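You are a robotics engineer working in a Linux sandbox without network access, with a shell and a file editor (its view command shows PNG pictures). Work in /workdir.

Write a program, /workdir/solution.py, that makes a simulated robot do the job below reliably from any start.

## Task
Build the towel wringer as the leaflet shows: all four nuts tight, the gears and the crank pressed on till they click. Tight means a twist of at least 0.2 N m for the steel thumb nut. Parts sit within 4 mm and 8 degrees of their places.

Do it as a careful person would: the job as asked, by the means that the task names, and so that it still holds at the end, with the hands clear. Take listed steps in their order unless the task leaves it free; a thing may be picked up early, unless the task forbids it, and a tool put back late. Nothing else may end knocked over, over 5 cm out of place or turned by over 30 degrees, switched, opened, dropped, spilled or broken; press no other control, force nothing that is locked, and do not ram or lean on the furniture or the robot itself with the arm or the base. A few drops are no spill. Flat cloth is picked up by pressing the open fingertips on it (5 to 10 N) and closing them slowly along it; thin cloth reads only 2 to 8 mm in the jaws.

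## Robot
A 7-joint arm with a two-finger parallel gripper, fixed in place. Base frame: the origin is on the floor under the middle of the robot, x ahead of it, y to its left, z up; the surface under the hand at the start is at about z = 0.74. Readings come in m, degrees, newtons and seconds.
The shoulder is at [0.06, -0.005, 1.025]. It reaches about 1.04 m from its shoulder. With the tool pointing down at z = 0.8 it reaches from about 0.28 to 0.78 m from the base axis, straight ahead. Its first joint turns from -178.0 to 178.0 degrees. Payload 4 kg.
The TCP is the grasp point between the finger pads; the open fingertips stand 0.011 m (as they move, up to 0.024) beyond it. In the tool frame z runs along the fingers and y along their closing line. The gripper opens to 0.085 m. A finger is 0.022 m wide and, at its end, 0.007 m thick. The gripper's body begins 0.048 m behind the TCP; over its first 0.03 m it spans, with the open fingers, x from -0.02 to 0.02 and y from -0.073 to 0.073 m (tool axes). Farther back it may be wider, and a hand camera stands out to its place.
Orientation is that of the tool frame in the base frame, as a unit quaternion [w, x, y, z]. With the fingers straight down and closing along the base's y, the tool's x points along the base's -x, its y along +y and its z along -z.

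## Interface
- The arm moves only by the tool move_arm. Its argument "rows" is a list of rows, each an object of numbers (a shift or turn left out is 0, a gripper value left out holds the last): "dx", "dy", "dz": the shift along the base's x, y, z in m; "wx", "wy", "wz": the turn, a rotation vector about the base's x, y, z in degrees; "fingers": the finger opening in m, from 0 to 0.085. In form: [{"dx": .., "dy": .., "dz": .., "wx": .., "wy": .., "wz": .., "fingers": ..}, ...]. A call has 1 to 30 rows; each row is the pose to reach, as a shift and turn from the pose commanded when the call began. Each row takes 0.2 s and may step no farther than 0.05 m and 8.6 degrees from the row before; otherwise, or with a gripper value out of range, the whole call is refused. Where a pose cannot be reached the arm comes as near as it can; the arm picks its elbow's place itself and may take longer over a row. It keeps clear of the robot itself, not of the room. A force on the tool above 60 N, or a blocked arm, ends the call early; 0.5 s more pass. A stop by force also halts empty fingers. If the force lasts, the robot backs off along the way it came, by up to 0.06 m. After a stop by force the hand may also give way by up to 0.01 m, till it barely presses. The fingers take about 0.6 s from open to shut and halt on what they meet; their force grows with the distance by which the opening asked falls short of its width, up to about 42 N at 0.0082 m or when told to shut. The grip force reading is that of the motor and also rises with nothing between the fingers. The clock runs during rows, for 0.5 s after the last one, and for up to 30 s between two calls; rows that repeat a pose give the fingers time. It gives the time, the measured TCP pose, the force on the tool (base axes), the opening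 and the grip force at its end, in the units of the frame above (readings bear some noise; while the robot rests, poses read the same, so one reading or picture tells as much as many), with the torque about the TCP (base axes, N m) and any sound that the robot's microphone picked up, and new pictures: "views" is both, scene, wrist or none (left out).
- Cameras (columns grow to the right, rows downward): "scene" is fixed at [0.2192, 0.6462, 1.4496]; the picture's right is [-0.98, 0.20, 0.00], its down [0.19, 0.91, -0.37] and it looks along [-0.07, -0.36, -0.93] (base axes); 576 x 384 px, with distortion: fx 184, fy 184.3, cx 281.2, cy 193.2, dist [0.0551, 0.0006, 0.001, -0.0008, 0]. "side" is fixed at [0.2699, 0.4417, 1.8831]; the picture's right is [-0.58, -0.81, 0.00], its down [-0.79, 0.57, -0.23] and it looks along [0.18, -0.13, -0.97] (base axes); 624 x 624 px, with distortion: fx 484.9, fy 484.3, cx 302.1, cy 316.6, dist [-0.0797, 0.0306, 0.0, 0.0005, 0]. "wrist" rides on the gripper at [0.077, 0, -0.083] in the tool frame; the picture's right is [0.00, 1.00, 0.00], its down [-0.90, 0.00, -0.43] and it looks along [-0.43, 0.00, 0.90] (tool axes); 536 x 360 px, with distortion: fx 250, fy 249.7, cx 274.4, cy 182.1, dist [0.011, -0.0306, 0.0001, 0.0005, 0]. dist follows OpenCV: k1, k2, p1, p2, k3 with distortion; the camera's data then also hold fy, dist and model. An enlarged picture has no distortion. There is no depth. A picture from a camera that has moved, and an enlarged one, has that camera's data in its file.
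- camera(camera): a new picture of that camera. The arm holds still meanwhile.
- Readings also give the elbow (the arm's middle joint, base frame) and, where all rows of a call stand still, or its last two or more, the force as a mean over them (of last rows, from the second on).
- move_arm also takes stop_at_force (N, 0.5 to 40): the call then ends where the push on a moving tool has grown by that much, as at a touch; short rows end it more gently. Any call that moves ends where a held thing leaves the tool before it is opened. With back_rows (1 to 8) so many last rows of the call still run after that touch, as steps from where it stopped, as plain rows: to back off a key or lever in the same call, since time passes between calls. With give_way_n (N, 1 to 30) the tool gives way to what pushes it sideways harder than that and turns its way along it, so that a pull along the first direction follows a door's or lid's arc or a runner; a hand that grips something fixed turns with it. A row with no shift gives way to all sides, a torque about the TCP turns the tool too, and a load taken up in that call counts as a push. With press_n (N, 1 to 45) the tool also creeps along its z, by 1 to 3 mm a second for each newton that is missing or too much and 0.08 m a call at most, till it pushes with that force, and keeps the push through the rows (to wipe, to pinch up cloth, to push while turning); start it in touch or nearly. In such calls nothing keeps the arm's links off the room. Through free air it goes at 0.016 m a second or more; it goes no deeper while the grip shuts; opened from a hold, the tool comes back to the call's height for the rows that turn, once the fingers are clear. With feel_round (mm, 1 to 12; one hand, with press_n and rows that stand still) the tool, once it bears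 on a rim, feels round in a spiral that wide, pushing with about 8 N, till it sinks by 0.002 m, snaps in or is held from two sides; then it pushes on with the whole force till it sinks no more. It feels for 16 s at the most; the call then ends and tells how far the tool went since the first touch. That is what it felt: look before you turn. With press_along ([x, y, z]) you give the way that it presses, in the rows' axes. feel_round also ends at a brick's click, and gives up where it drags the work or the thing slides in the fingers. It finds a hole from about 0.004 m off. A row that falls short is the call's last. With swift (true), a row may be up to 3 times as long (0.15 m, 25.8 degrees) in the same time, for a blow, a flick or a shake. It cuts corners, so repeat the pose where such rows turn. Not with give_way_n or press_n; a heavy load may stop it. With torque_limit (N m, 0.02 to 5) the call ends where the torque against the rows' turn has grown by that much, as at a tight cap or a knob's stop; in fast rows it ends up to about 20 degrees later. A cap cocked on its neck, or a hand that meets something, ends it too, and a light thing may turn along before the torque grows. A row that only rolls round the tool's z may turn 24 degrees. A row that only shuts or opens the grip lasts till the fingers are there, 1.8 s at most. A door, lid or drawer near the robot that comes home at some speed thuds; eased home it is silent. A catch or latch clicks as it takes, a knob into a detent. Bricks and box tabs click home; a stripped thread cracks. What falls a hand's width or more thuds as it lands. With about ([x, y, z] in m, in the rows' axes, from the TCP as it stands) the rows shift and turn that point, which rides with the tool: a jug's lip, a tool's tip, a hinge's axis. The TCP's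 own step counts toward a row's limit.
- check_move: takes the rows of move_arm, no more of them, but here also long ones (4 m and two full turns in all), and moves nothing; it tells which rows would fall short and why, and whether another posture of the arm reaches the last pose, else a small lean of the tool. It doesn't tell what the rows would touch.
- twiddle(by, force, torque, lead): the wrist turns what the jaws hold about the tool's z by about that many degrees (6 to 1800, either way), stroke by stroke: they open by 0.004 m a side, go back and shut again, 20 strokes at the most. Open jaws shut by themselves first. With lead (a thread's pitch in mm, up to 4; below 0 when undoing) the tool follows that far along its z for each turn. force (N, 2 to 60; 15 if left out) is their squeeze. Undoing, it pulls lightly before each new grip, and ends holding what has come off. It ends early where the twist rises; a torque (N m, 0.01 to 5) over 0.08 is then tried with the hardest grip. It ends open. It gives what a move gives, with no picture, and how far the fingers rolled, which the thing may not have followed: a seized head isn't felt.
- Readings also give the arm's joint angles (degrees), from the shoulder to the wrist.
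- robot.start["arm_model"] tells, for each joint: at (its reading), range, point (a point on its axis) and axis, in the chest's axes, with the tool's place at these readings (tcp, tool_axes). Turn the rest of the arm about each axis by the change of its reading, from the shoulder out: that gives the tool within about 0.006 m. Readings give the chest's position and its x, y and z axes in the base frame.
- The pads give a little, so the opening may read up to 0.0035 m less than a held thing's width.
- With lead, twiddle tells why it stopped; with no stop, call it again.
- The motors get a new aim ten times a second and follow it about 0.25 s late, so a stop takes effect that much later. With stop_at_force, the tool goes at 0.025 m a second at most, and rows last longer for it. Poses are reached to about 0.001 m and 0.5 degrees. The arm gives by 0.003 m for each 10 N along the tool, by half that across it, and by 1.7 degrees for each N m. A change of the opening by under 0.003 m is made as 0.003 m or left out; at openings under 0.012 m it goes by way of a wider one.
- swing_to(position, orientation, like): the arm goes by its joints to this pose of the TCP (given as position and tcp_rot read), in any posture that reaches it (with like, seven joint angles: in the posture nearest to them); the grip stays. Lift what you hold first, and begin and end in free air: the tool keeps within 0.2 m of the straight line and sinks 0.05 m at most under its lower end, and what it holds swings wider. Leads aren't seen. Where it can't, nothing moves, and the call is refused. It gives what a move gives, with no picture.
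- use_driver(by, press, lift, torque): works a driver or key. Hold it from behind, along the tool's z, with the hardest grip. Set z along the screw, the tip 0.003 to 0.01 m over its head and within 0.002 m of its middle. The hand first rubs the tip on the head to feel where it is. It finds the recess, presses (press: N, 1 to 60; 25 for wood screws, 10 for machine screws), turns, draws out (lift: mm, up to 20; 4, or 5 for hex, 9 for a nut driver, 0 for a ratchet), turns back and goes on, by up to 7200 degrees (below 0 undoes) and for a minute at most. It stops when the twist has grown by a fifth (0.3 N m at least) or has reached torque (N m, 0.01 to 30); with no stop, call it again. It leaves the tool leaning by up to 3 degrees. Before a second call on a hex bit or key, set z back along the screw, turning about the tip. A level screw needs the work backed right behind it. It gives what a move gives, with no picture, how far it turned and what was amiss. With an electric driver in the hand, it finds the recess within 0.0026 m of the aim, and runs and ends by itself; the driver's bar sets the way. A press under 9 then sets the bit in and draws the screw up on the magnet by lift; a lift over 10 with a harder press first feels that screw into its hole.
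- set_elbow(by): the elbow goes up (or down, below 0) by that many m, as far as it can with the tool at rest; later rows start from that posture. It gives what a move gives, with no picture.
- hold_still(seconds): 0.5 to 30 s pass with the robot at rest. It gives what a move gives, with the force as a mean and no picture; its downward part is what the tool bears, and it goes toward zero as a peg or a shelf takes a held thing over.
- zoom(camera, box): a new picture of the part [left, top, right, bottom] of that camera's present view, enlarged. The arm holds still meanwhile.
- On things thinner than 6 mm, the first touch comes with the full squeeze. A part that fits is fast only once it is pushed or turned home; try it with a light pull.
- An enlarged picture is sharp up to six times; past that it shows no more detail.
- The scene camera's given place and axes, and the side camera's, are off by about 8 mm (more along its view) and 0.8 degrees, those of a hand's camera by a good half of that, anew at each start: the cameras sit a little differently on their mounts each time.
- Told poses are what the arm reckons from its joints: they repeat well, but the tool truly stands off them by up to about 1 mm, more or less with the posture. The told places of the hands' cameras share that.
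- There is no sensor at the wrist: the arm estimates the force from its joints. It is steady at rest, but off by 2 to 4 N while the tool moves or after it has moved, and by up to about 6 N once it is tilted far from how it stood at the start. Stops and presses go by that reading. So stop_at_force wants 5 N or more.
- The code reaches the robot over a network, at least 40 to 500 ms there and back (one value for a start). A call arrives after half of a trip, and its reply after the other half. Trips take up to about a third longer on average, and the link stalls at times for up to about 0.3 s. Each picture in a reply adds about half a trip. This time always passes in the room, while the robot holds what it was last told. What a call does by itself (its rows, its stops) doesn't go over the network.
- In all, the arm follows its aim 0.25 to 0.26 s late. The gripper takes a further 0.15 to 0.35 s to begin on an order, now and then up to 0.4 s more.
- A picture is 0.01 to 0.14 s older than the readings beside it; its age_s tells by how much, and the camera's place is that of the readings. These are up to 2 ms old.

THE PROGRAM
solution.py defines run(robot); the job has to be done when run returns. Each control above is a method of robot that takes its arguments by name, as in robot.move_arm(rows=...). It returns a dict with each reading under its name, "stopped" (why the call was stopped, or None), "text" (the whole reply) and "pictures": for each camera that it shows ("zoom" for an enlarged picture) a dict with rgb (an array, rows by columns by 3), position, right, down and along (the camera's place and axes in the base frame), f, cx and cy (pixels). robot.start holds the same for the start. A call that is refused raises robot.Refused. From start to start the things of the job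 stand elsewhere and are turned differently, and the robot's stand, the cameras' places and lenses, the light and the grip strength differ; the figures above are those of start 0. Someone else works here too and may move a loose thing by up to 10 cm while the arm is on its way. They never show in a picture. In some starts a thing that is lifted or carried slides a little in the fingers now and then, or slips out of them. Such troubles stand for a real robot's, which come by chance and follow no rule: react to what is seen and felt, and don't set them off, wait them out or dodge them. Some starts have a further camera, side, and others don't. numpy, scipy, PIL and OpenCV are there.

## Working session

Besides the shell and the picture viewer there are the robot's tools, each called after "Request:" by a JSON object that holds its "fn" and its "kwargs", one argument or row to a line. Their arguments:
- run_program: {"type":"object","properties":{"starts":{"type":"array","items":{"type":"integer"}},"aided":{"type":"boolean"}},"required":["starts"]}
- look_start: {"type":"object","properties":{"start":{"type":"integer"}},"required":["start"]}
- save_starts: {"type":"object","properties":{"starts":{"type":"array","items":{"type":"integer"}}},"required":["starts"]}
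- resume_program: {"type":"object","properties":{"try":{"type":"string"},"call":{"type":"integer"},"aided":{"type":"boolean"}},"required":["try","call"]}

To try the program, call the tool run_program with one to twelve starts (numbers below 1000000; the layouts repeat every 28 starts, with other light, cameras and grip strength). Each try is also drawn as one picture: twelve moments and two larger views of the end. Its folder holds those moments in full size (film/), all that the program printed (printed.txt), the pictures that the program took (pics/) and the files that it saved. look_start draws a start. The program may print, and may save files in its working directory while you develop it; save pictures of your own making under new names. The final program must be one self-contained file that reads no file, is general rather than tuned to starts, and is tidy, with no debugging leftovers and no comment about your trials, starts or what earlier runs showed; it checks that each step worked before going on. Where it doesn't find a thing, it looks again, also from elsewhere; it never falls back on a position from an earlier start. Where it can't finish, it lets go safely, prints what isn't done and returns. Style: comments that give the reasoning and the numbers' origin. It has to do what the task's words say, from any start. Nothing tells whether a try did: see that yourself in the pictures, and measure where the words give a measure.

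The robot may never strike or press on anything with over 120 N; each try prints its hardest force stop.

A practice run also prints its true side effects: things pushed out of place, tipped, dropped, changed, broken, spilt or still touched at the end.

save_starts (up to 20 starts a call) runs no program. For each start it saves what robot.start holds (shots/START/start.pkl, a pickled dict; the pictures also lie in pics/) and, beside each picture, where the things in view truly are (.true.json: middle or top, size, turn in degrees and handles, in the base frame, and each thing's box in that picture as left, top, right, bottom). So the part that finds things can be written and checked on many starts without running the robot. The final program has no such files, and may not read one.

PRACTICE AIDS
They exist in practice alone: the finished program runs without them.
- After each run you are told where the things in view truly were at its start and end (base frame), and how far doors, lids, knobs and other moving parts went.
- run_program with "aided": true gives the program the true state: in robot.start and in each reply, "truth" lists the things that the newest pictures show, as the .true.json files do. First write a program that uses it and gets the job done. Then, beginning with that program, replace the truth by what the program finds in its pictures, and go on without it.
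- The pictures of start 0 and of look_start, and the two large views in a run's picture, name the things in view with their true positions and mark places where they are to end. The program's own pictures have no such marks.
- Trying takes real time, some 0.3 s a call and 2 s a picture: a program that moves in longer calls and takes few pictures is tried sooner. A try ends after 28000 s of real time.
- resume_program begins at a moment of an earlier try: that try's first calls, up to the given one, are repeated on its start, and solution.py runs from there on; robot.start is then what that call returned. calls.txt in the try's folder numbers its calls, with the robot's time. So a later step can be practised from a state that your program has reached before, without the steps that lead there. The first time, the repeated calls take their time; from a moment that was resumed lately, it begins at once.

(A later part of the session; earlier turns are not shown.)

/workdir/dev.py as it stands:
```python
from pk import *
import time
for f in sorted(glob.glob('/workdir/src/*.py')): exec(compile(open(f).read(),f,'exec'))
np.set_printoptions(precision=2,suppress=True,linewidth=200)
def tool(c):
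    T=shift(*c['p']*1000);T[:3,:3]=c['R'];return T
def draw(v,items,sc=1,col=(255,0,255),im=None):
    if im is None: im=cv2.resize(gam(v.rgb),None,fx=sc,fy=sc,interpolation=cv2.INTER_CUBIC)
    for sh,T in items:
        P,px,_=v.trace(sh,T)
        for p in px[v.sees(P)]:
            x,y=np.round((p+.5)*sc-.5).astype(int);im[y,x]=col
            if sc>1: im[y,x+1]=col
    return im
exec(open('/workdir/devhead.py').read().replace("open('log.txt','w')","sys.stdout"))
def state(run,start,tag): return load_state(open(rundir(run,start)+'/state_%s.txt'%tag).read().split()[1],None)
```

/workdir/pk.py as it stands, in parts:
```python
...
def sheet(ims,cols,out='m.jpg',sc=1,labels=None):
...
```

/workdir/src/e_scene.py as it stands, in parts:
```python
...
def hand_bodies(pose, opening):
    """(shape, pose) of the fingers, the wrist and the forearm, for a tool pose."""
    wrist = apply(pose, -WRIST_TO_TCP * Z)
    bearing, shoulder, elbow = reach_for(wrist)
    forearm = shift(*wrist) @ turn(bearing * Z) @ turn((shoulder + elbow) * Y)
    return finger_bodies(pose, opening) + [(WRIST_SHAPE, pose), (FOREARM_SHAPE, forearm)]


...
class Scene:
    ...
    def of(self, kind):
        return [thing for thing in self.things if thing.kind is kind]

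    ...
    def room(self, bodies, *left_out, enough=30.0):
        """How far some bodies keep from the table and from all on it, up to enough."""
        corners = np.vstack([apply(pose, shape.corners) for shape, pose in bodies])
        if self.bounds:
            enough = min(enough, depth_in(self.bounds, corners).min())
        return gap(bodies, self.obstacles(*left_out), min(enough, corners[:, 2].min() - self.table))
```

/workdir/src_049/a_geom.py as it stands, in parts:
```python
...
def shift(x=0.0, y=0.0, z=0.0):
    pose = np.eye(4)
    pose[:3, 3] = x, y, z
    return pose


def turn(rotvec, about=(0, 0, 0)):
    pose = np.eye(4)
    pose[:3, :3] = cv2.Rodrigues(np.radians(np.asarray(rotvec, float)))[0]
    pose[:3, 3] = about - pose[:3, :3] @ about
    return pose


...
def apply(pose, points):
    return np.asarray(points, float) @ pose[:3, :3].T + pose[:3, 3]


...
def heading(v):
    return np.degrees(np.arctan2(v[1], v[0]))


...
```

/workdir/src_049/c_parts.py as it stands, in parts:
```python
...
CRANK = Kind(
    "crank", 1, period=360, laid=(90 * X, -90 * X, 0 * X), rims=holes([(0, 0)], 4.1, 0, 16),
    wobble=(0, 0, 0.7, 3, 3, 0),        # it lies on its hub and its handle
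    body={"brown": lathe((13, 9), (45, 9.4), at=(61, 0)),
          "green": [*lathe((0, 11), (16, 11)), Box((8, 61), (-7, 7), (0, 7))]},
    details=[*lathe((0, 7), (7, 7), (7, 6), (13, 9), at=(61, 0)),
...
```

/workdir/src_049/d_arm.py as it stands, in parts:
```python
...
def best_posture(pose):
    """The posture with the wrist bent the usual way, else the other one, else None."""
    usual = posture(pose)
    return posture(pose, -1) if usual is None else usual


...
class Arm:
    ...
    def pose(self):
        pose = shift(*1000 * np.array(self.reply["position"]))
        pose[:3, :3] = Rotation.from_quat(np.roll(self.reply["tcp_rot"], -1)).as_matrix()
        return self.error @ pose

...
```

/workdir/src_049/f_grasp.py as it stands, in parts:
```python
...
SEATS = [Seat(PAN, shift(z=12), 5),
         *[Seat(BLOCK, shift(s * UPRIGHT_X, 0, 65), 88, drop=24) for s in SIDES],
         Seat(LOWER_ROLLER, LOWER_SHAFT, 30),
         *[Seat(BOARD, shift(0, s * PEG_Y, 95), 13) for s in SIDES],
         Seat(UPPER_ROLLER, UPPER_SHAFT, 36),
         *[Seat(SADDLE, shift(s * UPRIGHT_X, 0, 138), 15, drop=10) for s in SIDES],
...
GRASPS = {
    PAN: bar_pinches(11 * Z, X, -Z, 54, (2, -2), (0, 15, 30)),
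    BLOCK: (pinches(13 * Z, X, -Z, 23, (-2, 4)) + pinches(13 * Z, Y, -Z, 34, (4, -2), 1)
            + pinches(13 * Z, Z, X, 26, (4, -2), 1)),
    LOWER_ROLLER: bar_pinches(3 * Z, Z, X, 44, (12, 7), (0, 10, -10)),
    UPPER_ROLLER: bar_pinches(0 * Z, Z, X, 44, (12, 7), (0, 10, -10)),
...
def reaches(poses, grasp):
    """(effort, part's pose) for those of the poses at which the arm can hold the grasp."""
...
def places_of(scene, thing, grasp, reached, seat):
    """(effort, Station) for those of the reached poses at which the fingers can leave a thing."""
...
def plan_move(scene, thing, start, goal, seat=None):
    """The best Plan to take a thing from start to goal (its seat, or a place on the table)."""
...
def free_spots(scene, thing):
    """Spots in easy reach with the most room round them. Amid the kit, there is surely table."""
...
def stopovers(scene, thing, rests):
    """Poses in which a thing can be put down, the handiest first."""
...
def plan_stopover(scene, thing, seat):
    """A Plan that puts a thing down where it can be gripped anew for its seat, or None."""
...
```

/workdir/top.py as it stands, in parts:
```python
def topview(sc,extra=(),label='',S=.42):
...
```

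```bash
cd /workdir && cat top.py | head -30; cat > t.py <<'E'
exec(open('dev.py').read());exec(open('top.py').read())
w=state(50,133,'s17');sc=w.scene;t=sc.of(CRANK)[0];seat=SEATS[18];goal=sc.frame.pose@seat.pose
for g in GRASPS[CRANK]:
    if g.point[0]:continue
    r=reaches([goal],g)
    if r:
        T=goal@g.pose
        print(g.pose[:3,2],g.pose[:3,1],g.cost,best_posture(T).round(),[round(sc.room([b],t),1) for b in hand_bodies(T,30)],[round(sc.room([b],t),1) for b in hand_bodies(shift(*46*sc.frame.pose[:3,0])@T,30)],bool(list(places_of(sc,t,g,r,seat))))
p=plan_stopover(sc,t,seat);S=p.place.pose;print(S)
q=plan_move(sc,t,S,goal,seat);T=S@q.pick.tool;print(q.cost,q.grasp.pose[:3,2],best_posture(T),[round(sc.room([b],t),1) for b in hand_bodies(T,36)],q.pick.play)
print(plan_move(sc,t,turn((.7,2,-.3),apply(S,CRANK.shape.centre))@S,goal,seat))
for S in stopovers(sc,t,[CRANK.rests[2]]):
    q=plan_move(sc,t,S,goal,seat);p=q and plan_move(sc,t,t.pose,S)
    if q: print(S[:2,3],heading(S[:,0]).round(),round(q.cost,1),p and round(p.cost,1))
E
python t.py
```

```text
def topview(sc,extra=(),label='',S=.42):
    im=np.full((int(1150*S),int(1500*S),3),235,'u1')
    px=lambda P:np.round(np.c_[(950-P[:,1])*S,(1080-P[:,0])*S]).astype(np.int32)
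    def d(sh,T,col,fill=True):
        for s in sh.solids:
            h=cv2.convexHull(px(apply(T,s.corners)))
            if fill:cv2.fillConvexPoly(im,h,col)
            cv2.polylines(im,[h],True,tuple(int(c*.6) for c in col) if fill else col,1)
    for r in(400,600,700):cv2.circle(im,tuple(px(SHOULDER[None])[0].tolist()),int(r*S),(200,200,200))
    for sh,T in sc.fixtures:d(sh,T,(200,190,170))
    C=dict(green=(90,170,110),blue=(80,110,220),wood=(220,180,110),brass=(200,160,30),red=(230,40,40),brown=(130,70,30),grey=(150,150,160),white=(255,255,255),black=(30,30,30),hole=(120,120,255),print=(255,255,255))
    for t in sc.things:d(t.kind.shape,t.pose,C[next(iter(t.kind.skin))])
    for sh,T in extra:d(sh,T,(255,0,255),False)
    cv2.putText(im,str(label),(5,22),0,.7,(0,0,0),2)
    return im
[0.26 0.   0.97] [0. 1. 0.] 1.2 [76. 72.  0. 72. 56. 95. 30.] [np.float64(-19.5), np.float64(-45.6), np.float64(5.5)] [np.float64(-20.0), np.float64(-45.6), np.float64(-26.2)] False
[0.26 0.   0.97] [0. 1. 0.] 1.7 [77. 72.  0. 72. 56. 95. 31.] [np.float64(-19.5), np.float64(-45.6), np.float64(7.2)] [np.float64(-20.0), np.float64(-45.6), np.float64(-26.0)] False
[0.26 0.   0.97] [0. 1. 0.] 2.2 [77. 72.  0. 72. 56. 95. 31.] [np.float64(-19.5), np.float64(-45.6), np.float64(9.8)] [np.float64(-20.0), np.float64(-45.6), np.float64(-25.6)] False
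[0.5  0.   0.87] [0. 1. 0.] 1.2 [74. 62.  0. 79. 50. 82. 34.] [np.float64(-17.7), np.float64(-30.4), np.float64(25.0)] [np.float64(-19.7), np.float64(-30.4), 30.0] False
[0.5  0.   0.87] [0. 1. 0.] 1.7 [74. 62.  0. 79. 50. 83. 34.] [np.float64(-18.2), np.float64(-30.4), np.float64(25.8)] [np.float64(-19.7), np.float64(-30.4), 30.0] False
[0.5  0.   0.87] [0. 1. 0.] 2.2 [74. 62.  0. 79. 50. 83. 34.] [np.float64(-18.8), np.float64(-30.4), np.float64(26.3)] [np.float64(-19.7), np.float64(-30.4), 30.0] False
[0.71 0.   0.71] [0. 1. 0.] 1.2 [69. 53.  0. 85. 44. 70. 41.] [np.float64(-17.3), np.float64(-21.8), 30.0] [np.float64(-20.0), np.float64(-22.4), 30.0] False
[0.71 0.   0.71] [0. 1. 0.] 1.7 [69. 52.  0. 85. 43. 71. 41.] [np.float64(-18.2), np.float64(-21.5), 30.0] [np.float64(-19.6), np.float64(-22.5), 30.0] False
[0.71 0.   0.71] [0. 1. 0.] 2.2 [69. 52.  0. 85. 43. 71. 41.] [np.float64(-18.8), np.float64(-19.4), 30.0] [np.float64(-19.6), np.float64(-20.2), 30.0] False
[0.87 0.   0.5 ] [0. 1. 0.] 1.2 [62. 45.  0. 89. 34. 60. 53.] [np.float64(-20.0), np.float64(-20.6), 30.0] [np.float64(-6.9), np.float64(-20.0), 30.0] False
[0.87 0.   0.5 ] [0. 1. 0.] 1.7 [62. 45.  0. 89. 34. 60. 53.] [np.float64(-20.0), np.float64(-20.4), 30.0] [np.float64(-8.9), np.float64(-19.3), 30.0] False
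[0.87 0.   0.5 ] [0. 1. 0.] 2.2 [62. 45.  0. 89. 34. 60. 53.] [np.float64(-20.0), np.float64(-18.9), 30.0] [np.float64(-11.9), np.float64(-19.3), 30.0] False
[0.97 0.   0.26] [0. 1. 0.] 1.2 [53. 40.  0. 92. 19. 52. 70.] [np.float64(-18.8), np.float64(-19.4), 30.0] [np.float64(14.3), np.float64(-13.0), 30.0] False
[0.97 0.   0.26] [0. 1. 0.] 1.7 [53. 40.  0. 91. 19. 52. 70.] [np.float64(-19.7), np.float64(-18.0), 30.0] [np.float64(13.9), np.float64(-13.0), 30.0] False
[0.97 0.   0.26] [0. 1. 0.] 2.2 [53. 40.  0. 91. 19. 53. 70.] [np.float64(-19.9), np.float64(-15.5), 30.0] [np.float64(14.5), np.float64(-12.4), 30.0] False
[ 1.  0. -0.] [0. 1. 0.] 1.2 [43. 38.  0. 92. -0. 50. 92.] [np.float64(-5.0), np.float64(-5.3), 30.0] [np.float64(27.0), np.float64(-4.4), 30.0] False
[ 1.  0. -0.] [0. 1. 0.] 1.7 [43. 38.  0. 92. -0. 50. 92.] [np.float64(-5.0), np.float64(-5.3), 30.0] [np.float64(27.0), np.float64(-2.4), 30.0] False
[ 1.  0. -0.] [0. 1. 0.] 2.2 [43. 38.  0. 91. -0. 51. 92.] [np.float64(-2.4), np.float64(-4.4), 30.0] [np.float64(27.0), np.float64(0.6), 30.0] False
[ 0.97  0.   -0.26] [0. 1. 0.] 1.2 [ 34.  41.   0.  90. -18.  54. 113.] [np.float64(1.2), np.float64(0.9), 30.0] [np.float64(26.0), np.float64(5.0), 30.0] False
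[ 0.97  0.   -0.26] [0. 1. 0.] 1.7 [ 34.  41.   0.  90. -18.  54. 113.] [np.float64(1.7), np.float64(2.6), 30.0] [np.float64(26.0), np.float64(5.0), 30.0] True
[ 0.97  0.   -0.26] [0. 1. 0.] 2.2 [ 34.  40.   0.  90. -18.  54. 113.] [np.float64(2.1), np.float64(2.6), 30.0] [np.float64(26.0), np.float64(5.1), 30.0] True
[ 0.87  0.   -0.5 ] [0. 1. 0.] 1.2 [ 25.  46.   0.  87. -32.  62. 129.] [np.float64(1.7), np.float64(5.1), 30.0] [np.float64(23.9), 30.0, 30.0] True
[ 0.87  0.   -0.5 ] [0. 1. 0.] 1.7 [ 25.  46.   0.  87. -32.  63. 129.] [np.float64(2.3), np.float64(6.4), 30.0] [np.float64(23.9), 30.0, 30.0] True
[ 0.87  0.   -0.5 ] [0. 1. 0.] 2.2 [ 25.  46.   0.  86. -32.  63. 129.] [np.float64(3.3), np.float64(8.4), 30.0] [np.float64(23.9), 30.0, 30.0] True
[ 0.71  0.   -0.71] [0. 1. 0.] 0.9 [ 19.  54.   0.  81. -41.  74. 139.] [np.float64(2.8), np.float64(25.9), 30.0] [np.float64(20.5), 30.0, 30.0] True
[ 0.71  0.   -0.71] [0. 1. 0.] 1.4 [ 19.  54.   0.  81. -41.  74. 139.] [np.float64(3.5), np.float64(27.3), 30.0] [np.float64(21.5), 30.0, 30.0] True
[ 0.71  0.   -0.71] [0. 1. 0.] 1.9 [ 18.  54.   0.  81. -41.  74. 139.] [np.float64(5.6), np.float64(29.5), 30.0] [np.float64(22.6), 30.0, 30.0] True
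[ 0.5   0.   -0.87] [0. 1. 0.] 0.6 [ 14.  63.   0.  75. -48.  86. 145.] [np.float64(3.8), 30.0, 30.0] [np.float64(25.4), 30.0, 30.0] True
[ 0.5   0.   -0.87] [0. 1. 0.] 1.1 [ 14.  63.   0.  74. -48.  86. 145.] [np.float64(5.4), 30.0, 30.0] [np.float64(27.4), 30.0, 30.0] True
[ 0.5   0.   -0.87] [0. 1. 0.] 1.6 [ 14.  63.   0.  74. -48.  87. 145.] [np.float64(6.1), 30.0, 30.0] [30.0, 30.0, 30.0] True
[ 0.26  0.   -0.97] [0. 1. 0.] 0.3 [ 12.  73.   0.  67. -54.  98. 148.] [np.float64(5.4), 30.0, 30.0] [30.0, 30.0, 30.0] True
[ 0.26  0.   -0.97] [0. 1. 0.] 0.8 [ 11.  73.   0.  67. -54.  99. 147.] [np.float64(6.8), 30.0, 30.0] [30.0, 30.0, 30.0] True
[ 0.26  0.   -0.97] [0. 1. 0.] 1.3 [ 11.  73.   0.  66. -54.  99. 147.] [np.float64(5.3), 30.0, 30.0] [30.0, 30.0, 30.0] True
[ 0.26  0.   -0.97] [ 0. -1.  0.] 0.3 [ 12.  73.   0.  67. -54.  98. -32.] [np.float64(5.4), np.float64(8.1), 30.0] [30.0, np.float64(8.1), 30.0] True
[ 0.26  0.   -0.97] [ 0. -1.  0.] 0.8 [ 11.  73.   0.  67. -54.  99. -33.] [np.float64(6.8), np.float64(8.6), 30.0] [30.0, np.float64(8.6), 30.0] True
[ 0.26  0.   -0.97] [ 0. -1.  0.] 1.3 [ 11.  73.   0.  66. -54.  99. -33.] [np.float64(5.3), np.float64(9.4), 30.0] [30.0, np.float64(9.4), 30.0] True
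[ 0.5   0.   -0.87] [ 0. -1.  0.] 0.6 [ 14.  63.   0.  75. -48.  86. -35.] [np.float64(3.8), 30.0, 30.0] [np.float64(25.4), 30.0, 30.0] True
[ 0.5   0.   -0.87] [ 0. -1.  0.] 1.1 [ 14.  63.   0.  74. -48.  86. -35.] [np.float64(5.4), 30.0, 30.0] [np.float64(27.4), 30.0, 30.0] True
[ 0.5   0.   -0.87] [ 0. -1.  0.] 1.6 [ 14.  63.   0.  74. -48.  87. -35.] [np.float64(6.1), 30.0, 30.0] [30.0, 30.0, 30.0] True
[ 0.71  0.   -0.71] [ 0. -1.  0.] 0.9 [ 19.  54.   0.  81. -41.  74. -41.] [np.float64(2.8), 30.0, 30.0] [np.float64(20.5), 30.0, 30.0] True
[ 0.71  0.   -0.71] [ 0. -1.  0.] 1.4 [ 19.  54.   0.  81. -41.  74. -41.] [np.float64(3.5), 30.0, 30.0] [np.float64(21.5), 30.0, 30.0] True
[ 0.71  0.   -0.71] [ 0. -1.  0.] 1.9 [ 18.  54.   0.  81. -41.  74. -41.] [np.float64(5.6), 30.0, 30.0] [np.float64(22.6), 30.0, 30.0] True
[ 0.87  0.   -0.5 ] [ 0. -1.  0.] 1.2 [ 25.  46.   0.  87. -32.  62. -51.] [np.float64(1.7), np.float64(16.8), 30.0] [np.float64(23.9), 30.0, 30.0] True
[ 0.87  0.   -0.5 ] [ 0. -1.  0.] 1.7 [ 25.  46.   0.  87. -32.  63. -51.] [np.float64(2.3), np.float64(16.8), 30.0] [np.float64(23.9), 30.0, 30.0] True
[ 0.87  0.   -0.5 ] [ 0. -1.  0.] 2.2 [ 25.  46.   0.  86. -32.  63. -51.] [np.float64(3.3), np.float64(19.5), 30.0] [np.float64(23.9), 30.0, 30.0] True
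[ 0.97  0.   -0.26] [ 0. -1.  0.] 1.2 [ 34.  41.   0.  90. -18.  54. -67.] [np.float64(1.2), np.float64(-1.6), 30.0] [np.float64(26.0), 30.0, 30.0] False
[ 0.97  0.   -0.26] [ 0. -1.  0.] 1.7 [ 34.  41.   0.  90. -18.  54. -67.] [np.float64(1.7), np.float64(-1.4), 30.0] [np.float64(26.0), 30.0, 30.0] False
[ 0.97  0.   -0.26] [ 0. -1.  0.] 2.2 [ 34.  40.   0.  90. -18.  54. -67.] [np.float64(2.1), np.float64(-1.6), 30.0] [np.float64(26.0), 30.0, 30.0] False
[ 1.  0. -0.] [ 0. -1.  0.] 1.2 [ 43.  38.   0.  92.  -0.  50. -88.] [np.float64(-5.0), np.float64(-5.3), 30.0] [np.float64(27.0), np.float64(9.5), 30.0] False
[ 1.  0. -0.] [ 0. -1.  0.] 1.7 [ 43.  38.   0.  92.  -0.  50. -88.] [np.float64(-5.0), np.float64(-5.3), 30.0] [np.float64(27.0), np.float64(9.5), 30.0] False
[ 1.  0. -0.] [ 0. -1.  0.] 2.2 [ 43.  38.   0.  91.  -0.  51. -88.] [np.float64(-2.4), np.float64(-4.4), 30.0] [np.float64(27.0), np.float64(9.5), 30.0] False
[0.97 0.   0.26] [ 0. -1.  0.] 1.2 [  53.   40.    0.   92.   19.   52. -110.] [np.float64(-18.8), np.float64(-19.4), 30.0] [np.float64(14.3), np.float64(-10.5), 30.0] False
[0.97 0.   0.26] [ 0. -1.  0.] 1.7 [  53.   40.    0.   91.   19.   52. -110.] [np.float64(-19.7), np.float64(-18.0), 30.0] [np.float64(13.9), np.float64(-10.5), 30.0] False
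[0.97 0.   0.26] [ 0. -1.  0.] 2.2 [  53.   40.    0.   91.   19.   53. -110.] [np.float64(-19.9), np.float64(-15.5), 30.0] [np.float64(14.5), np.float64(-9.0), 30.0] False
[0.87 0.   0.5 ] [ 0. -1.  0.] 1.2 [  62.   45.    0.   89.   34.   60. -127.] [np.float64(-20.0), np.float64(-20.6), 30.0] [np.float64(-6.9), np.float64(-20.0), 30.0] False
[0.87 0.   0.5 ] [ 0. -1.  0.] 1.7 [  62.   45.    0.   89.   34.   60. -127.] [np.float64(-20.0), np.float64(-20.4), 30.0] [np.float64(-8.9), np.float64(-19.3), 30.0] False
[0.87 0.   0.5 ] [ 0. -1.  0.] 2.2 [  62.   45.    0.   89.   34.   60. -127.] [np.float64(-20.0), np.float64(-18.9), 30.0] [np.float64(-11.9), np.float64(-19.3), 30.0] False
[0.71 0.   0.71] [ 0. -1.  0.] 1.2 [  69.   53.    0.   85.   44.   70. -139.] [np.float64(-17.3), np.float64(-21.8), 30.0] [np.float64(-20.0), np.float64(-22.4), 30.0] False
[0.71 0.   0.71] [ 0. -1.  0.] 1.7 [  69.   52.    0.   85.   43.   71. -139.] [np.float64(-18.2), np.float64(-21.5), 30.0] [np.float64(-19.6), np.float64(-22.5), 30.0] False
[0.71 0.   0.71] [ 0. -1.  0.] 2.2 [  69.   52.    0.   85.   43.   71. -139.] [np.float64(-18.8), np.float64(-19.4), 30.0] [np.float64(-19.6), np.float64(-20.2), 30.0] False
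[0.5  0.   0.87] [ 0. -1.  0.] 1.2 [  74.   62.    0.   79.   50.   82. -146.] [np.float64(-17.7), np.float64(-30.4), np.float64(25.0)] [np.float64(-19.7), np.float64(-30.4), 30.0] False
[0.5  0.   0.87] [ 0. -1.  0.] 1.7 [  74.   62.    0.   79.   50.   83. -146.] [np.float64(-18.2), np.float64(-30.4), np.float64(25.8)] [np.float64(-19.7), np.float64(-30.4), 30.0] False
[0.5  0.   0.87] [ 0. -1.  0.] 2.2 [  74.   62.    0.   79.   50.   83. -146.] [np.float64(-18.8), np.float64(-30.4), np.float64(26.3)] [np.float64(-19.7), np.float64(-30.4), 30.0] False
[0.26 0.   0.97] [ 0. -1.  0.] 1.2 [  76.   72.    0.   72.   56.   95. -150.] [np.float64(-19.5), np.float64(-45.6), np.float64(5.5)] [np.float64(-20.0), np.float64(-45.6), np.float64(-26.2)] False
[0.26 0.   0.97] [ 0. -1.  0.] 1.7 [  77.   72.    0.   72.   56.   95. -149.] [np.float64(-19.5), np.float64(-45.6), np.float64(7.2)] [np.float64(-20.0), np.float64(-45.6), np.float64(-26.0)] False
[0.26 0.   0.97] [ 0. -1.  0.] 2.2 [  77.   72.    0.   72.   56.   95. -149.] [np.float64(-19.5), np.float64(-45.6), np.float64(9.8)] [np.float64(-20.0), np.float64(-45.6), np.float64(-25.6)] False
[[  0.87   0.    -0.48 518.62]
 [ -0.48   0.    -0.87 173.95]
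 [  0.     1.     0.   751.21]
 [  0.     0.     0.     1.  ]]Traceback (most recent call last):
  File "/workdir/t.py", line 10, in <module>
    q=plan_move(sc,t,S,goal,seat);T=S@q.pick.tool;print(q.cost,q.grasp.pose[:3,2],best_posture(T),[round(sc.room([b],t),1) for b in hand_bodies(T,36)],q.pick.play)
                                      ^^^^^^
AttributeError: 'NoneType' object has no attribute 'pick'
```

```bash
cd /workdir && cat > t.py <<'E'
exec(open('dev.py').read());exec(open('top.py').read())
w=state(50,133,'s17');sc=w.scene;t=sc.of(CRANK)[0];seat=SEATS[18];goal=sc.frame.pose@seat.pose
p=plan_stopover(sc,t,seat);S0=p.place.pose
ex=[]
for start in (t.pose,S0,turn((.7,2,-.3),apply(S0,CRANK.shape.centre))@S0):
  t.pose=start;print('--',start[2,1],heading(start[:,0]),np.array(free_spots(sc,t))[:,:2].round().tolist())
  for S in stopovers(sc,t,[CRANK.rests[2]]):
    q=plan_move(sc,t,S,goal,seat);p=q and plan_move(sc,t,t.pose,S)
    if q: print(S[:2,3].round(),heading(S[:,0]).round(),round(q.cost,1),p and (round(p.cost,1),p.grasp.point,p.grasp.pose[:3,2],best_posture(start@p.pick.tool).round(),best_posture(S@p.place.tool).round()));ex.append((CRANK.shape,S))
sheet([topview(sc,ex,S=.7)],1)
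E
python t.py | cut -c1-200
```

```text
-- 0.9993936177073055 -46.25770789336015 [[531.0, 135.0], [473.0, 119.0], [545.0, 68.0], [605.0, 77.0], [486.0, 60.0]]
[502. 127.] 16.0 3.8 None
[517. 109.] 61.0 1.8 None
[539. 107.] 106.0 1.6 None
[557. 121.] 151.0 1.8 None
[560. 143.] -164.0 1.9 None
[545. 161.] -119.0 1.8 None
[523. 164.] -74.0 1.6 None
[505. 149.] -29.0 1.8 None
[445. 110.] 16.0 5.5 None
[459.  93.] 61.0 2.7 None
[482.  90.] 106.0 1.7 None
[499. 104.] 151.0 1.9 None
[502. 127.] -164.0 1.9 None
[488. 145.] -119.0 1.9 None
[465. 147.] -74.0 1.7 None
[447. 133.] -29.0 2.7 None
[516.  64.] 8.0 3.8 (np.float64(5.6), array([61.,  0., 30.]), array([ 0.  , -0.87, -0.5 ]), array([  15.,   42.,    0.,  119., -114.,   17.,  -40.]), array([  37.,   69.,    0.,   71.,   50.,   84., -
[527.  44.] 53.0 1.8 None
[549.  39.] 98.0 1.6 None
[569.  50.] 143.0 1.8 None
[575.  72.] -172.0 1.9 None
[563.  92.] -127.0 1.8 None
[541.  98.] -82.0 1.6 None
[522.  86.] -37.0 1.8 None
[575.  72.] 8.0 2.7 (np.float64(5.5), array([61.,  0., 30.]), array([ 0.  , -0.87, -0.5 ]), array([  15.,   42.,    0.,  119., -114.,   17.,  -40.]), array([  34.,   75.,    0.,   55.,   51.,   89., -
[587.  53.] 53.0 1.5 None
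[609.  47.] 98.0 1.5 None
[628.  59.] 143.0 1.8 None
[634.  81.] -172.0 1.9 None
[623. 100.] -127.0 1.8 None
[601. 106.] -82.0 1.5 None
[581.  94.] -37.0 1.5 None
[456.  56.] 8.0 5.5 None
[468.  36.] 53.0 2.7 None
[490.  30.] 98.0 1.7 None
[510.  42.] 143.0 1.9 None
[515.  64.] -172.0 1.9 None
[504.  84.] -127.0 1.9 None
[482.  89.] -82.0 1.7 None
[462.  78.] -37.0 2.7 None
-- 1.0 -28.99999999999999 [[531.0, 135.0], [473.0, 119.0], [545.0, 68.0], [486.0, 60.0], [605.0, 77.0]]
[502. 127.] 16.0 3.8 (np.float64(4.0), array([61.,  0., 30.]), array([ 0.  , -0.71, -0.71]), array([-13.,  50.,   0., 117., -93.,  43., -18.]), array([  40.,   59.,    0.,   79.,   43.,   71., -140.])
[517. 109.] 61.0 1.8 (np.float64(4.6), array([61.,  0., 30.]), array([ 0.  , -0.71, -0.71]), array([-13.,  50.,   0., 117., -93.,  43., -18.]), array([  45.,   48.,    0.,  117.,   91.,   43., -158.])
[539. 107.] 106.0 1.6 None
[557. 121.] 151.0 1.8 (np.float64(5.0), array([61.,  0., 30.]), array([ 0.  , -0.71, -0.71]), array([-13.,  50.,   0., 117., -93.,  43., 162.]), array([ -10.,   46.,    0.,  128., -104.,   43.,   -8.]
[560. 143.] -164.0 1.9 (np.float64(4.2), array([61.,  0., 30.]), array([ 0.  , -0.71, -0.71]), array([-13.,  50.,   0., 117., -93.,  43., -18.]), array([-11.,  55.,   0.,  92., -44.,  66., 148.]))
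[545. 161.] -119.0 1.8 None
[523. 164.] -74.0 1.6 None
[505. 149.] -29.0 1.8 (np.float64(4.8), array([61.,  0., 30.]), array([ 0.  , -0.71, -0.71]), array([-13.,  50.,   0., 117., -93.,  43., -18.]), array([  28.,   75.,    0.,   39.,   23.,  105., -149.]
[445. 110.] 16.0 5.5 (np.float64(4.2), array([61.,  0., 30.]), array([ 0.  , -0.71, -0.71]), array([-13.,  50.,   0., 117., -93.,  43., -18.]), array([  43.,   55.,    0.,   92.,   44.,   66., -147.])
[459.  93.] 61.0 2.7 (np.float64(5.0), array([61.,  0., 30.]), array([ 0.  , -0.71, -0.71]), array([-13.,  50.,   0., 117., -93.,  43., 162.]), array([ 49.,  46.,   0., 127.,  94.,  44.,  10.]))
[482.  90.] 106.0 1.7 None
[499. 104.] 151.0 1.9 (np.float64(5.4), array([61.,  0., 30.]), array([ 0.  , -0.71, -0.71]), array([-13.,  50.,   0., 117., -93.,  43., 162.]), array([ -15.,   46.,    0.,  138., -108.,   46.,    5.]
[502. 127.] -164.0 1.9 (np.float64(4.4), array([61.,  0., 30.]), array([ 0.  , -0.71, -0.71]), array([-13.,  50.,   0., 117., -93.,  43., -18.]), array([-15.,  51.,   0., 103., -44.,  61., 155.]))
[488. 145.] -119.0 1.9 (np.float64(4.6), array([61.,  0., 30.]), array([ 0.  , -0.71, -0.71]), array([-13.,  50.,   0., 117., -93.,  43., -18.]), array([ -2.,  63.,   0.,  70., -19.,  89., 161.]))
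[465. 147.] -74.0 1.7 (np.float64(5.1), array([61.,  0., 30.]), array([ 0.  , -0.71, -0.71]), array([-13.,  50.,   0., 117., -93.,  43., 162.]), array([ 13.,  70.,   0.,  51.,   2., 104.,   2.]))
[447. 133.] -29.0 2.7 (np.float64(4.5), array([61.,  0., 30.]), array([ 0.  , -0.71, -0.71]), array([-13.,  50.,   0., 117., -93.,  43., -18.]), array([  29.,   66.,    0.,   61.,   22.,   93., -155.]
[516.  64.] 8.0 3.8 (np.float64(4.0), array([61.,  0., 30.]), array([ 0.  , -0.87, -0.5 ]), array([ -4.,  44.,   0., 112., -72.,  28., -49.]), array([  37.,   69.,    0.,   71.,   50.,   83., -145.]))
[527.  44.] 53.0 1.8 (np.float64(4.6), array([61.,  0., 30.]), array([ 0.  , -0.71, -0.71]), array([-13.,  50.,   0., 117., -93.,  43., -18.]), array([  37.,   48.,    0.,  117.,   91.,   43., -158.])
[549.  39.] 98.0 1.6 None
[569.  50.] 143.0 1.8 (np.float64(5.0), array([61.,  0., 30.]), array([ 0.  , -0.71, -0.71]), array([-13.,  50.,   0., 117., -93.,  43., 162.]), array([ -18.,   46.,    0.,  128., -104.,   43.,   -8.]
[575.  72.] -172.0 1.9 None
[563.  92.] -127.0 1.8 None
[541.  98.] -82.0 1.6 None
[522.  86.] -37.0 1.8 (np.float64(4.8), array([61.,  0., 30.]), array([ 0.  , -0.71, -0.71]), array([-13.,  50.,   0., 117., -93.,  43., -18.]), array([  20.,   75.,    0.,   39.,   23.,  105., -149.]
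[456.  56.] 8.0 5.5 (np.float64(4.1), array([61.,  0., 30.]), array([ 0.  , -0.71, -0.71]), array([-13.,  50.,   0., 117., -93.,  43., -18.]), array([  35.,   55.,    0.,   92.,   44.,   66., -147.]))
[468.  36.] 53.0 2.7 (np.float64(5.0), array([61.,  0., 30.]), array([ 0.  , -0.71, -0.71]), array([-13.,  50.,   0., 117., -93.,  43., 162.]), array([ 41.,  46.,   0., 127.,  94.,  44.,  10.]))
[490.  30.] 98.0 1.7 None
[510.  42.] 143.0 1.9 (np.float64(5.4), array([61.,  0., 30.]), array([ 0.  , -0.71, -0.71]), array([-13.,  50.,   0., 117., -93.,  43., 162.]), array([ -23.,   46.,    0.,  138., -108.,   46.,    5.]
[515.  64.] -172.0 1.9 None
[504.  84.] -127.0 1.9 None
[482.  89.] -82.0 1.7 (np.float64(5.1), array([61.,  0., 30.]), array([ 0.  , -0.71, -0.71]), array([-13.,  50.,   0., 117., -93.,  43., 162.]), array([  5.,  70.,   0.,  51.,   2., 104.,   2.]))
[462.  78.] -37.0 2.7 (np.float64(4.5), array([61.,  0., 30.]), array([ 0.  , -0.71, -0.71]), array([-13.,  50.,   0., 117., -93.,  43., -18.]), array([  21.,   66.,    0.,   61.,   22.,   93., -155.]
[575.  72.] 8.0 2.7 (np.float64(3.9), array([61.,  0., 30.]), array([ 0.  , -0.87, -0.5 ]), array([ -4.,  44.,   0., 112., -72.,  28., -49.]), array([  34.,   75.,    0.,   55.,   51.,   89., -136.]))
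[587.  53.] 53.0 1.5 (np.float64(4.2), array([61.,  0., 30.]), array([ 0.  , -0.71, -0.71]), array([-13.,  50.,   0., 117., -93.,  43., -18.]), array([  33.,   50.,    0.,  107.,   85.,   42., -146.])
[609.  47.] 98.0 1.5 (np.float64(7.3), array([61.,  0., 30.]), array([ 0.  , -0.71, -0.71]), array([-13.,  50.,   0., 117., -93.,  43., -18.]), array([ 14.,  46.,   0., 132.,  -6., -42.,   0.]))
[628.  59.] 143.0 1.8 (np.float64(4.7), array([61.,  0., 30.]), array([ 0.  , -0.71, -0.71]), array([-13.,  50.,   0., 117., -93.,  43., -18.]), array([-14.,  47.,   0., 118., -98.,  41., 159.]))
[634.  81.] -172.0 1.9 None
[623. 100.] -127.0 1.8 None
[601. 106.] -82.0 1.5 None
[581.  94.] -37.0 1.5 None
-- 0.9993162133967384 -29.30664838006665 [[531.0, 135.0], [473.0, 119.0], [545.0, 68.0], [486.0, 60.0], [605.0, 77.0]]
[502. 127.] 16.0 3.8 None
[517. 109.] 61.0 1.8 None
[539. 107.] 106.0 1.6 None
[557. 121.] 151.0 1.8 None
[560. 143.] -164.0 1.9 None
[545. 161.] -119.0 1.8 None
[523. 164.] -74.0 1.6 None
[505. 149.] -29.0 1.8 None
[445. 110.] 16.0 5.5 None
[459.  93.] 61.0 2.7 None
[482.  90.] 106.0 1.7 None
[499. 104.] 151.0 1.9 None
[502. 127.] -164.0 1.9 None
[488. 145.] -119.0 1.9 None
[465. 147.] -74.0 1.7 None
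[447. 133.] -29.0 2.7 None
[516.  64.] 8.0 3.8 (np.float64(4.5), array([61.,  0., 30.]), array([ 0.  , -0.87, -0.5 ]), array([ -4.,  45.,   0., 111., -67.,  30., -55.]), array([  37.,   69.,    0.,   71.,   50.,   84., -145.]))
[527.  44.] 53.0 1.8 None
[549.  39.] 98.0 1.6 None
[569.  50.] 143.0 1.8 None
[575.  72.] -172.0 1.9 None
[563.  92.] -127.0 1.8 None
[541.  98.] -82.0 1.6 None
[522.  86.] -37.0 1.8 None
[456.  56.] 8.0 5.5 None
[468.  36.] 53.0 2.7 None
[490.  30.] 98.0 1.7 None
[510.  42.] 143.0 1.9 None
[515.  64.] -172.0 1.9 None
[504.  84.] -127.0 1.9 None
[482.  89.] -82.0 1.7 None
[462.  78.] -37.0 2.7 None
[575.  72.] 8.0 2.7 (np.float64(4.5), array([61.,  0., 30.]), array([ 0.  , -0.87, -0.5 ]), array([ -4.,  45.,   0., 111., -67.,  30., -55.]), array([  34.,   75.,    0.,   55.,   51.,   89., -136.]))
[587.  53.] 53.0 1.5 None
[609.  47.] 98.0 1.5 None
[628.  59.] 143.0 1.8 None
[634.  81.] -172.0 1.9 None
[623. 100.] -127.0 1.8 None
[601. 106.] -82.0 1.5 None
[581.  94.] -37.0 1.5 None
```

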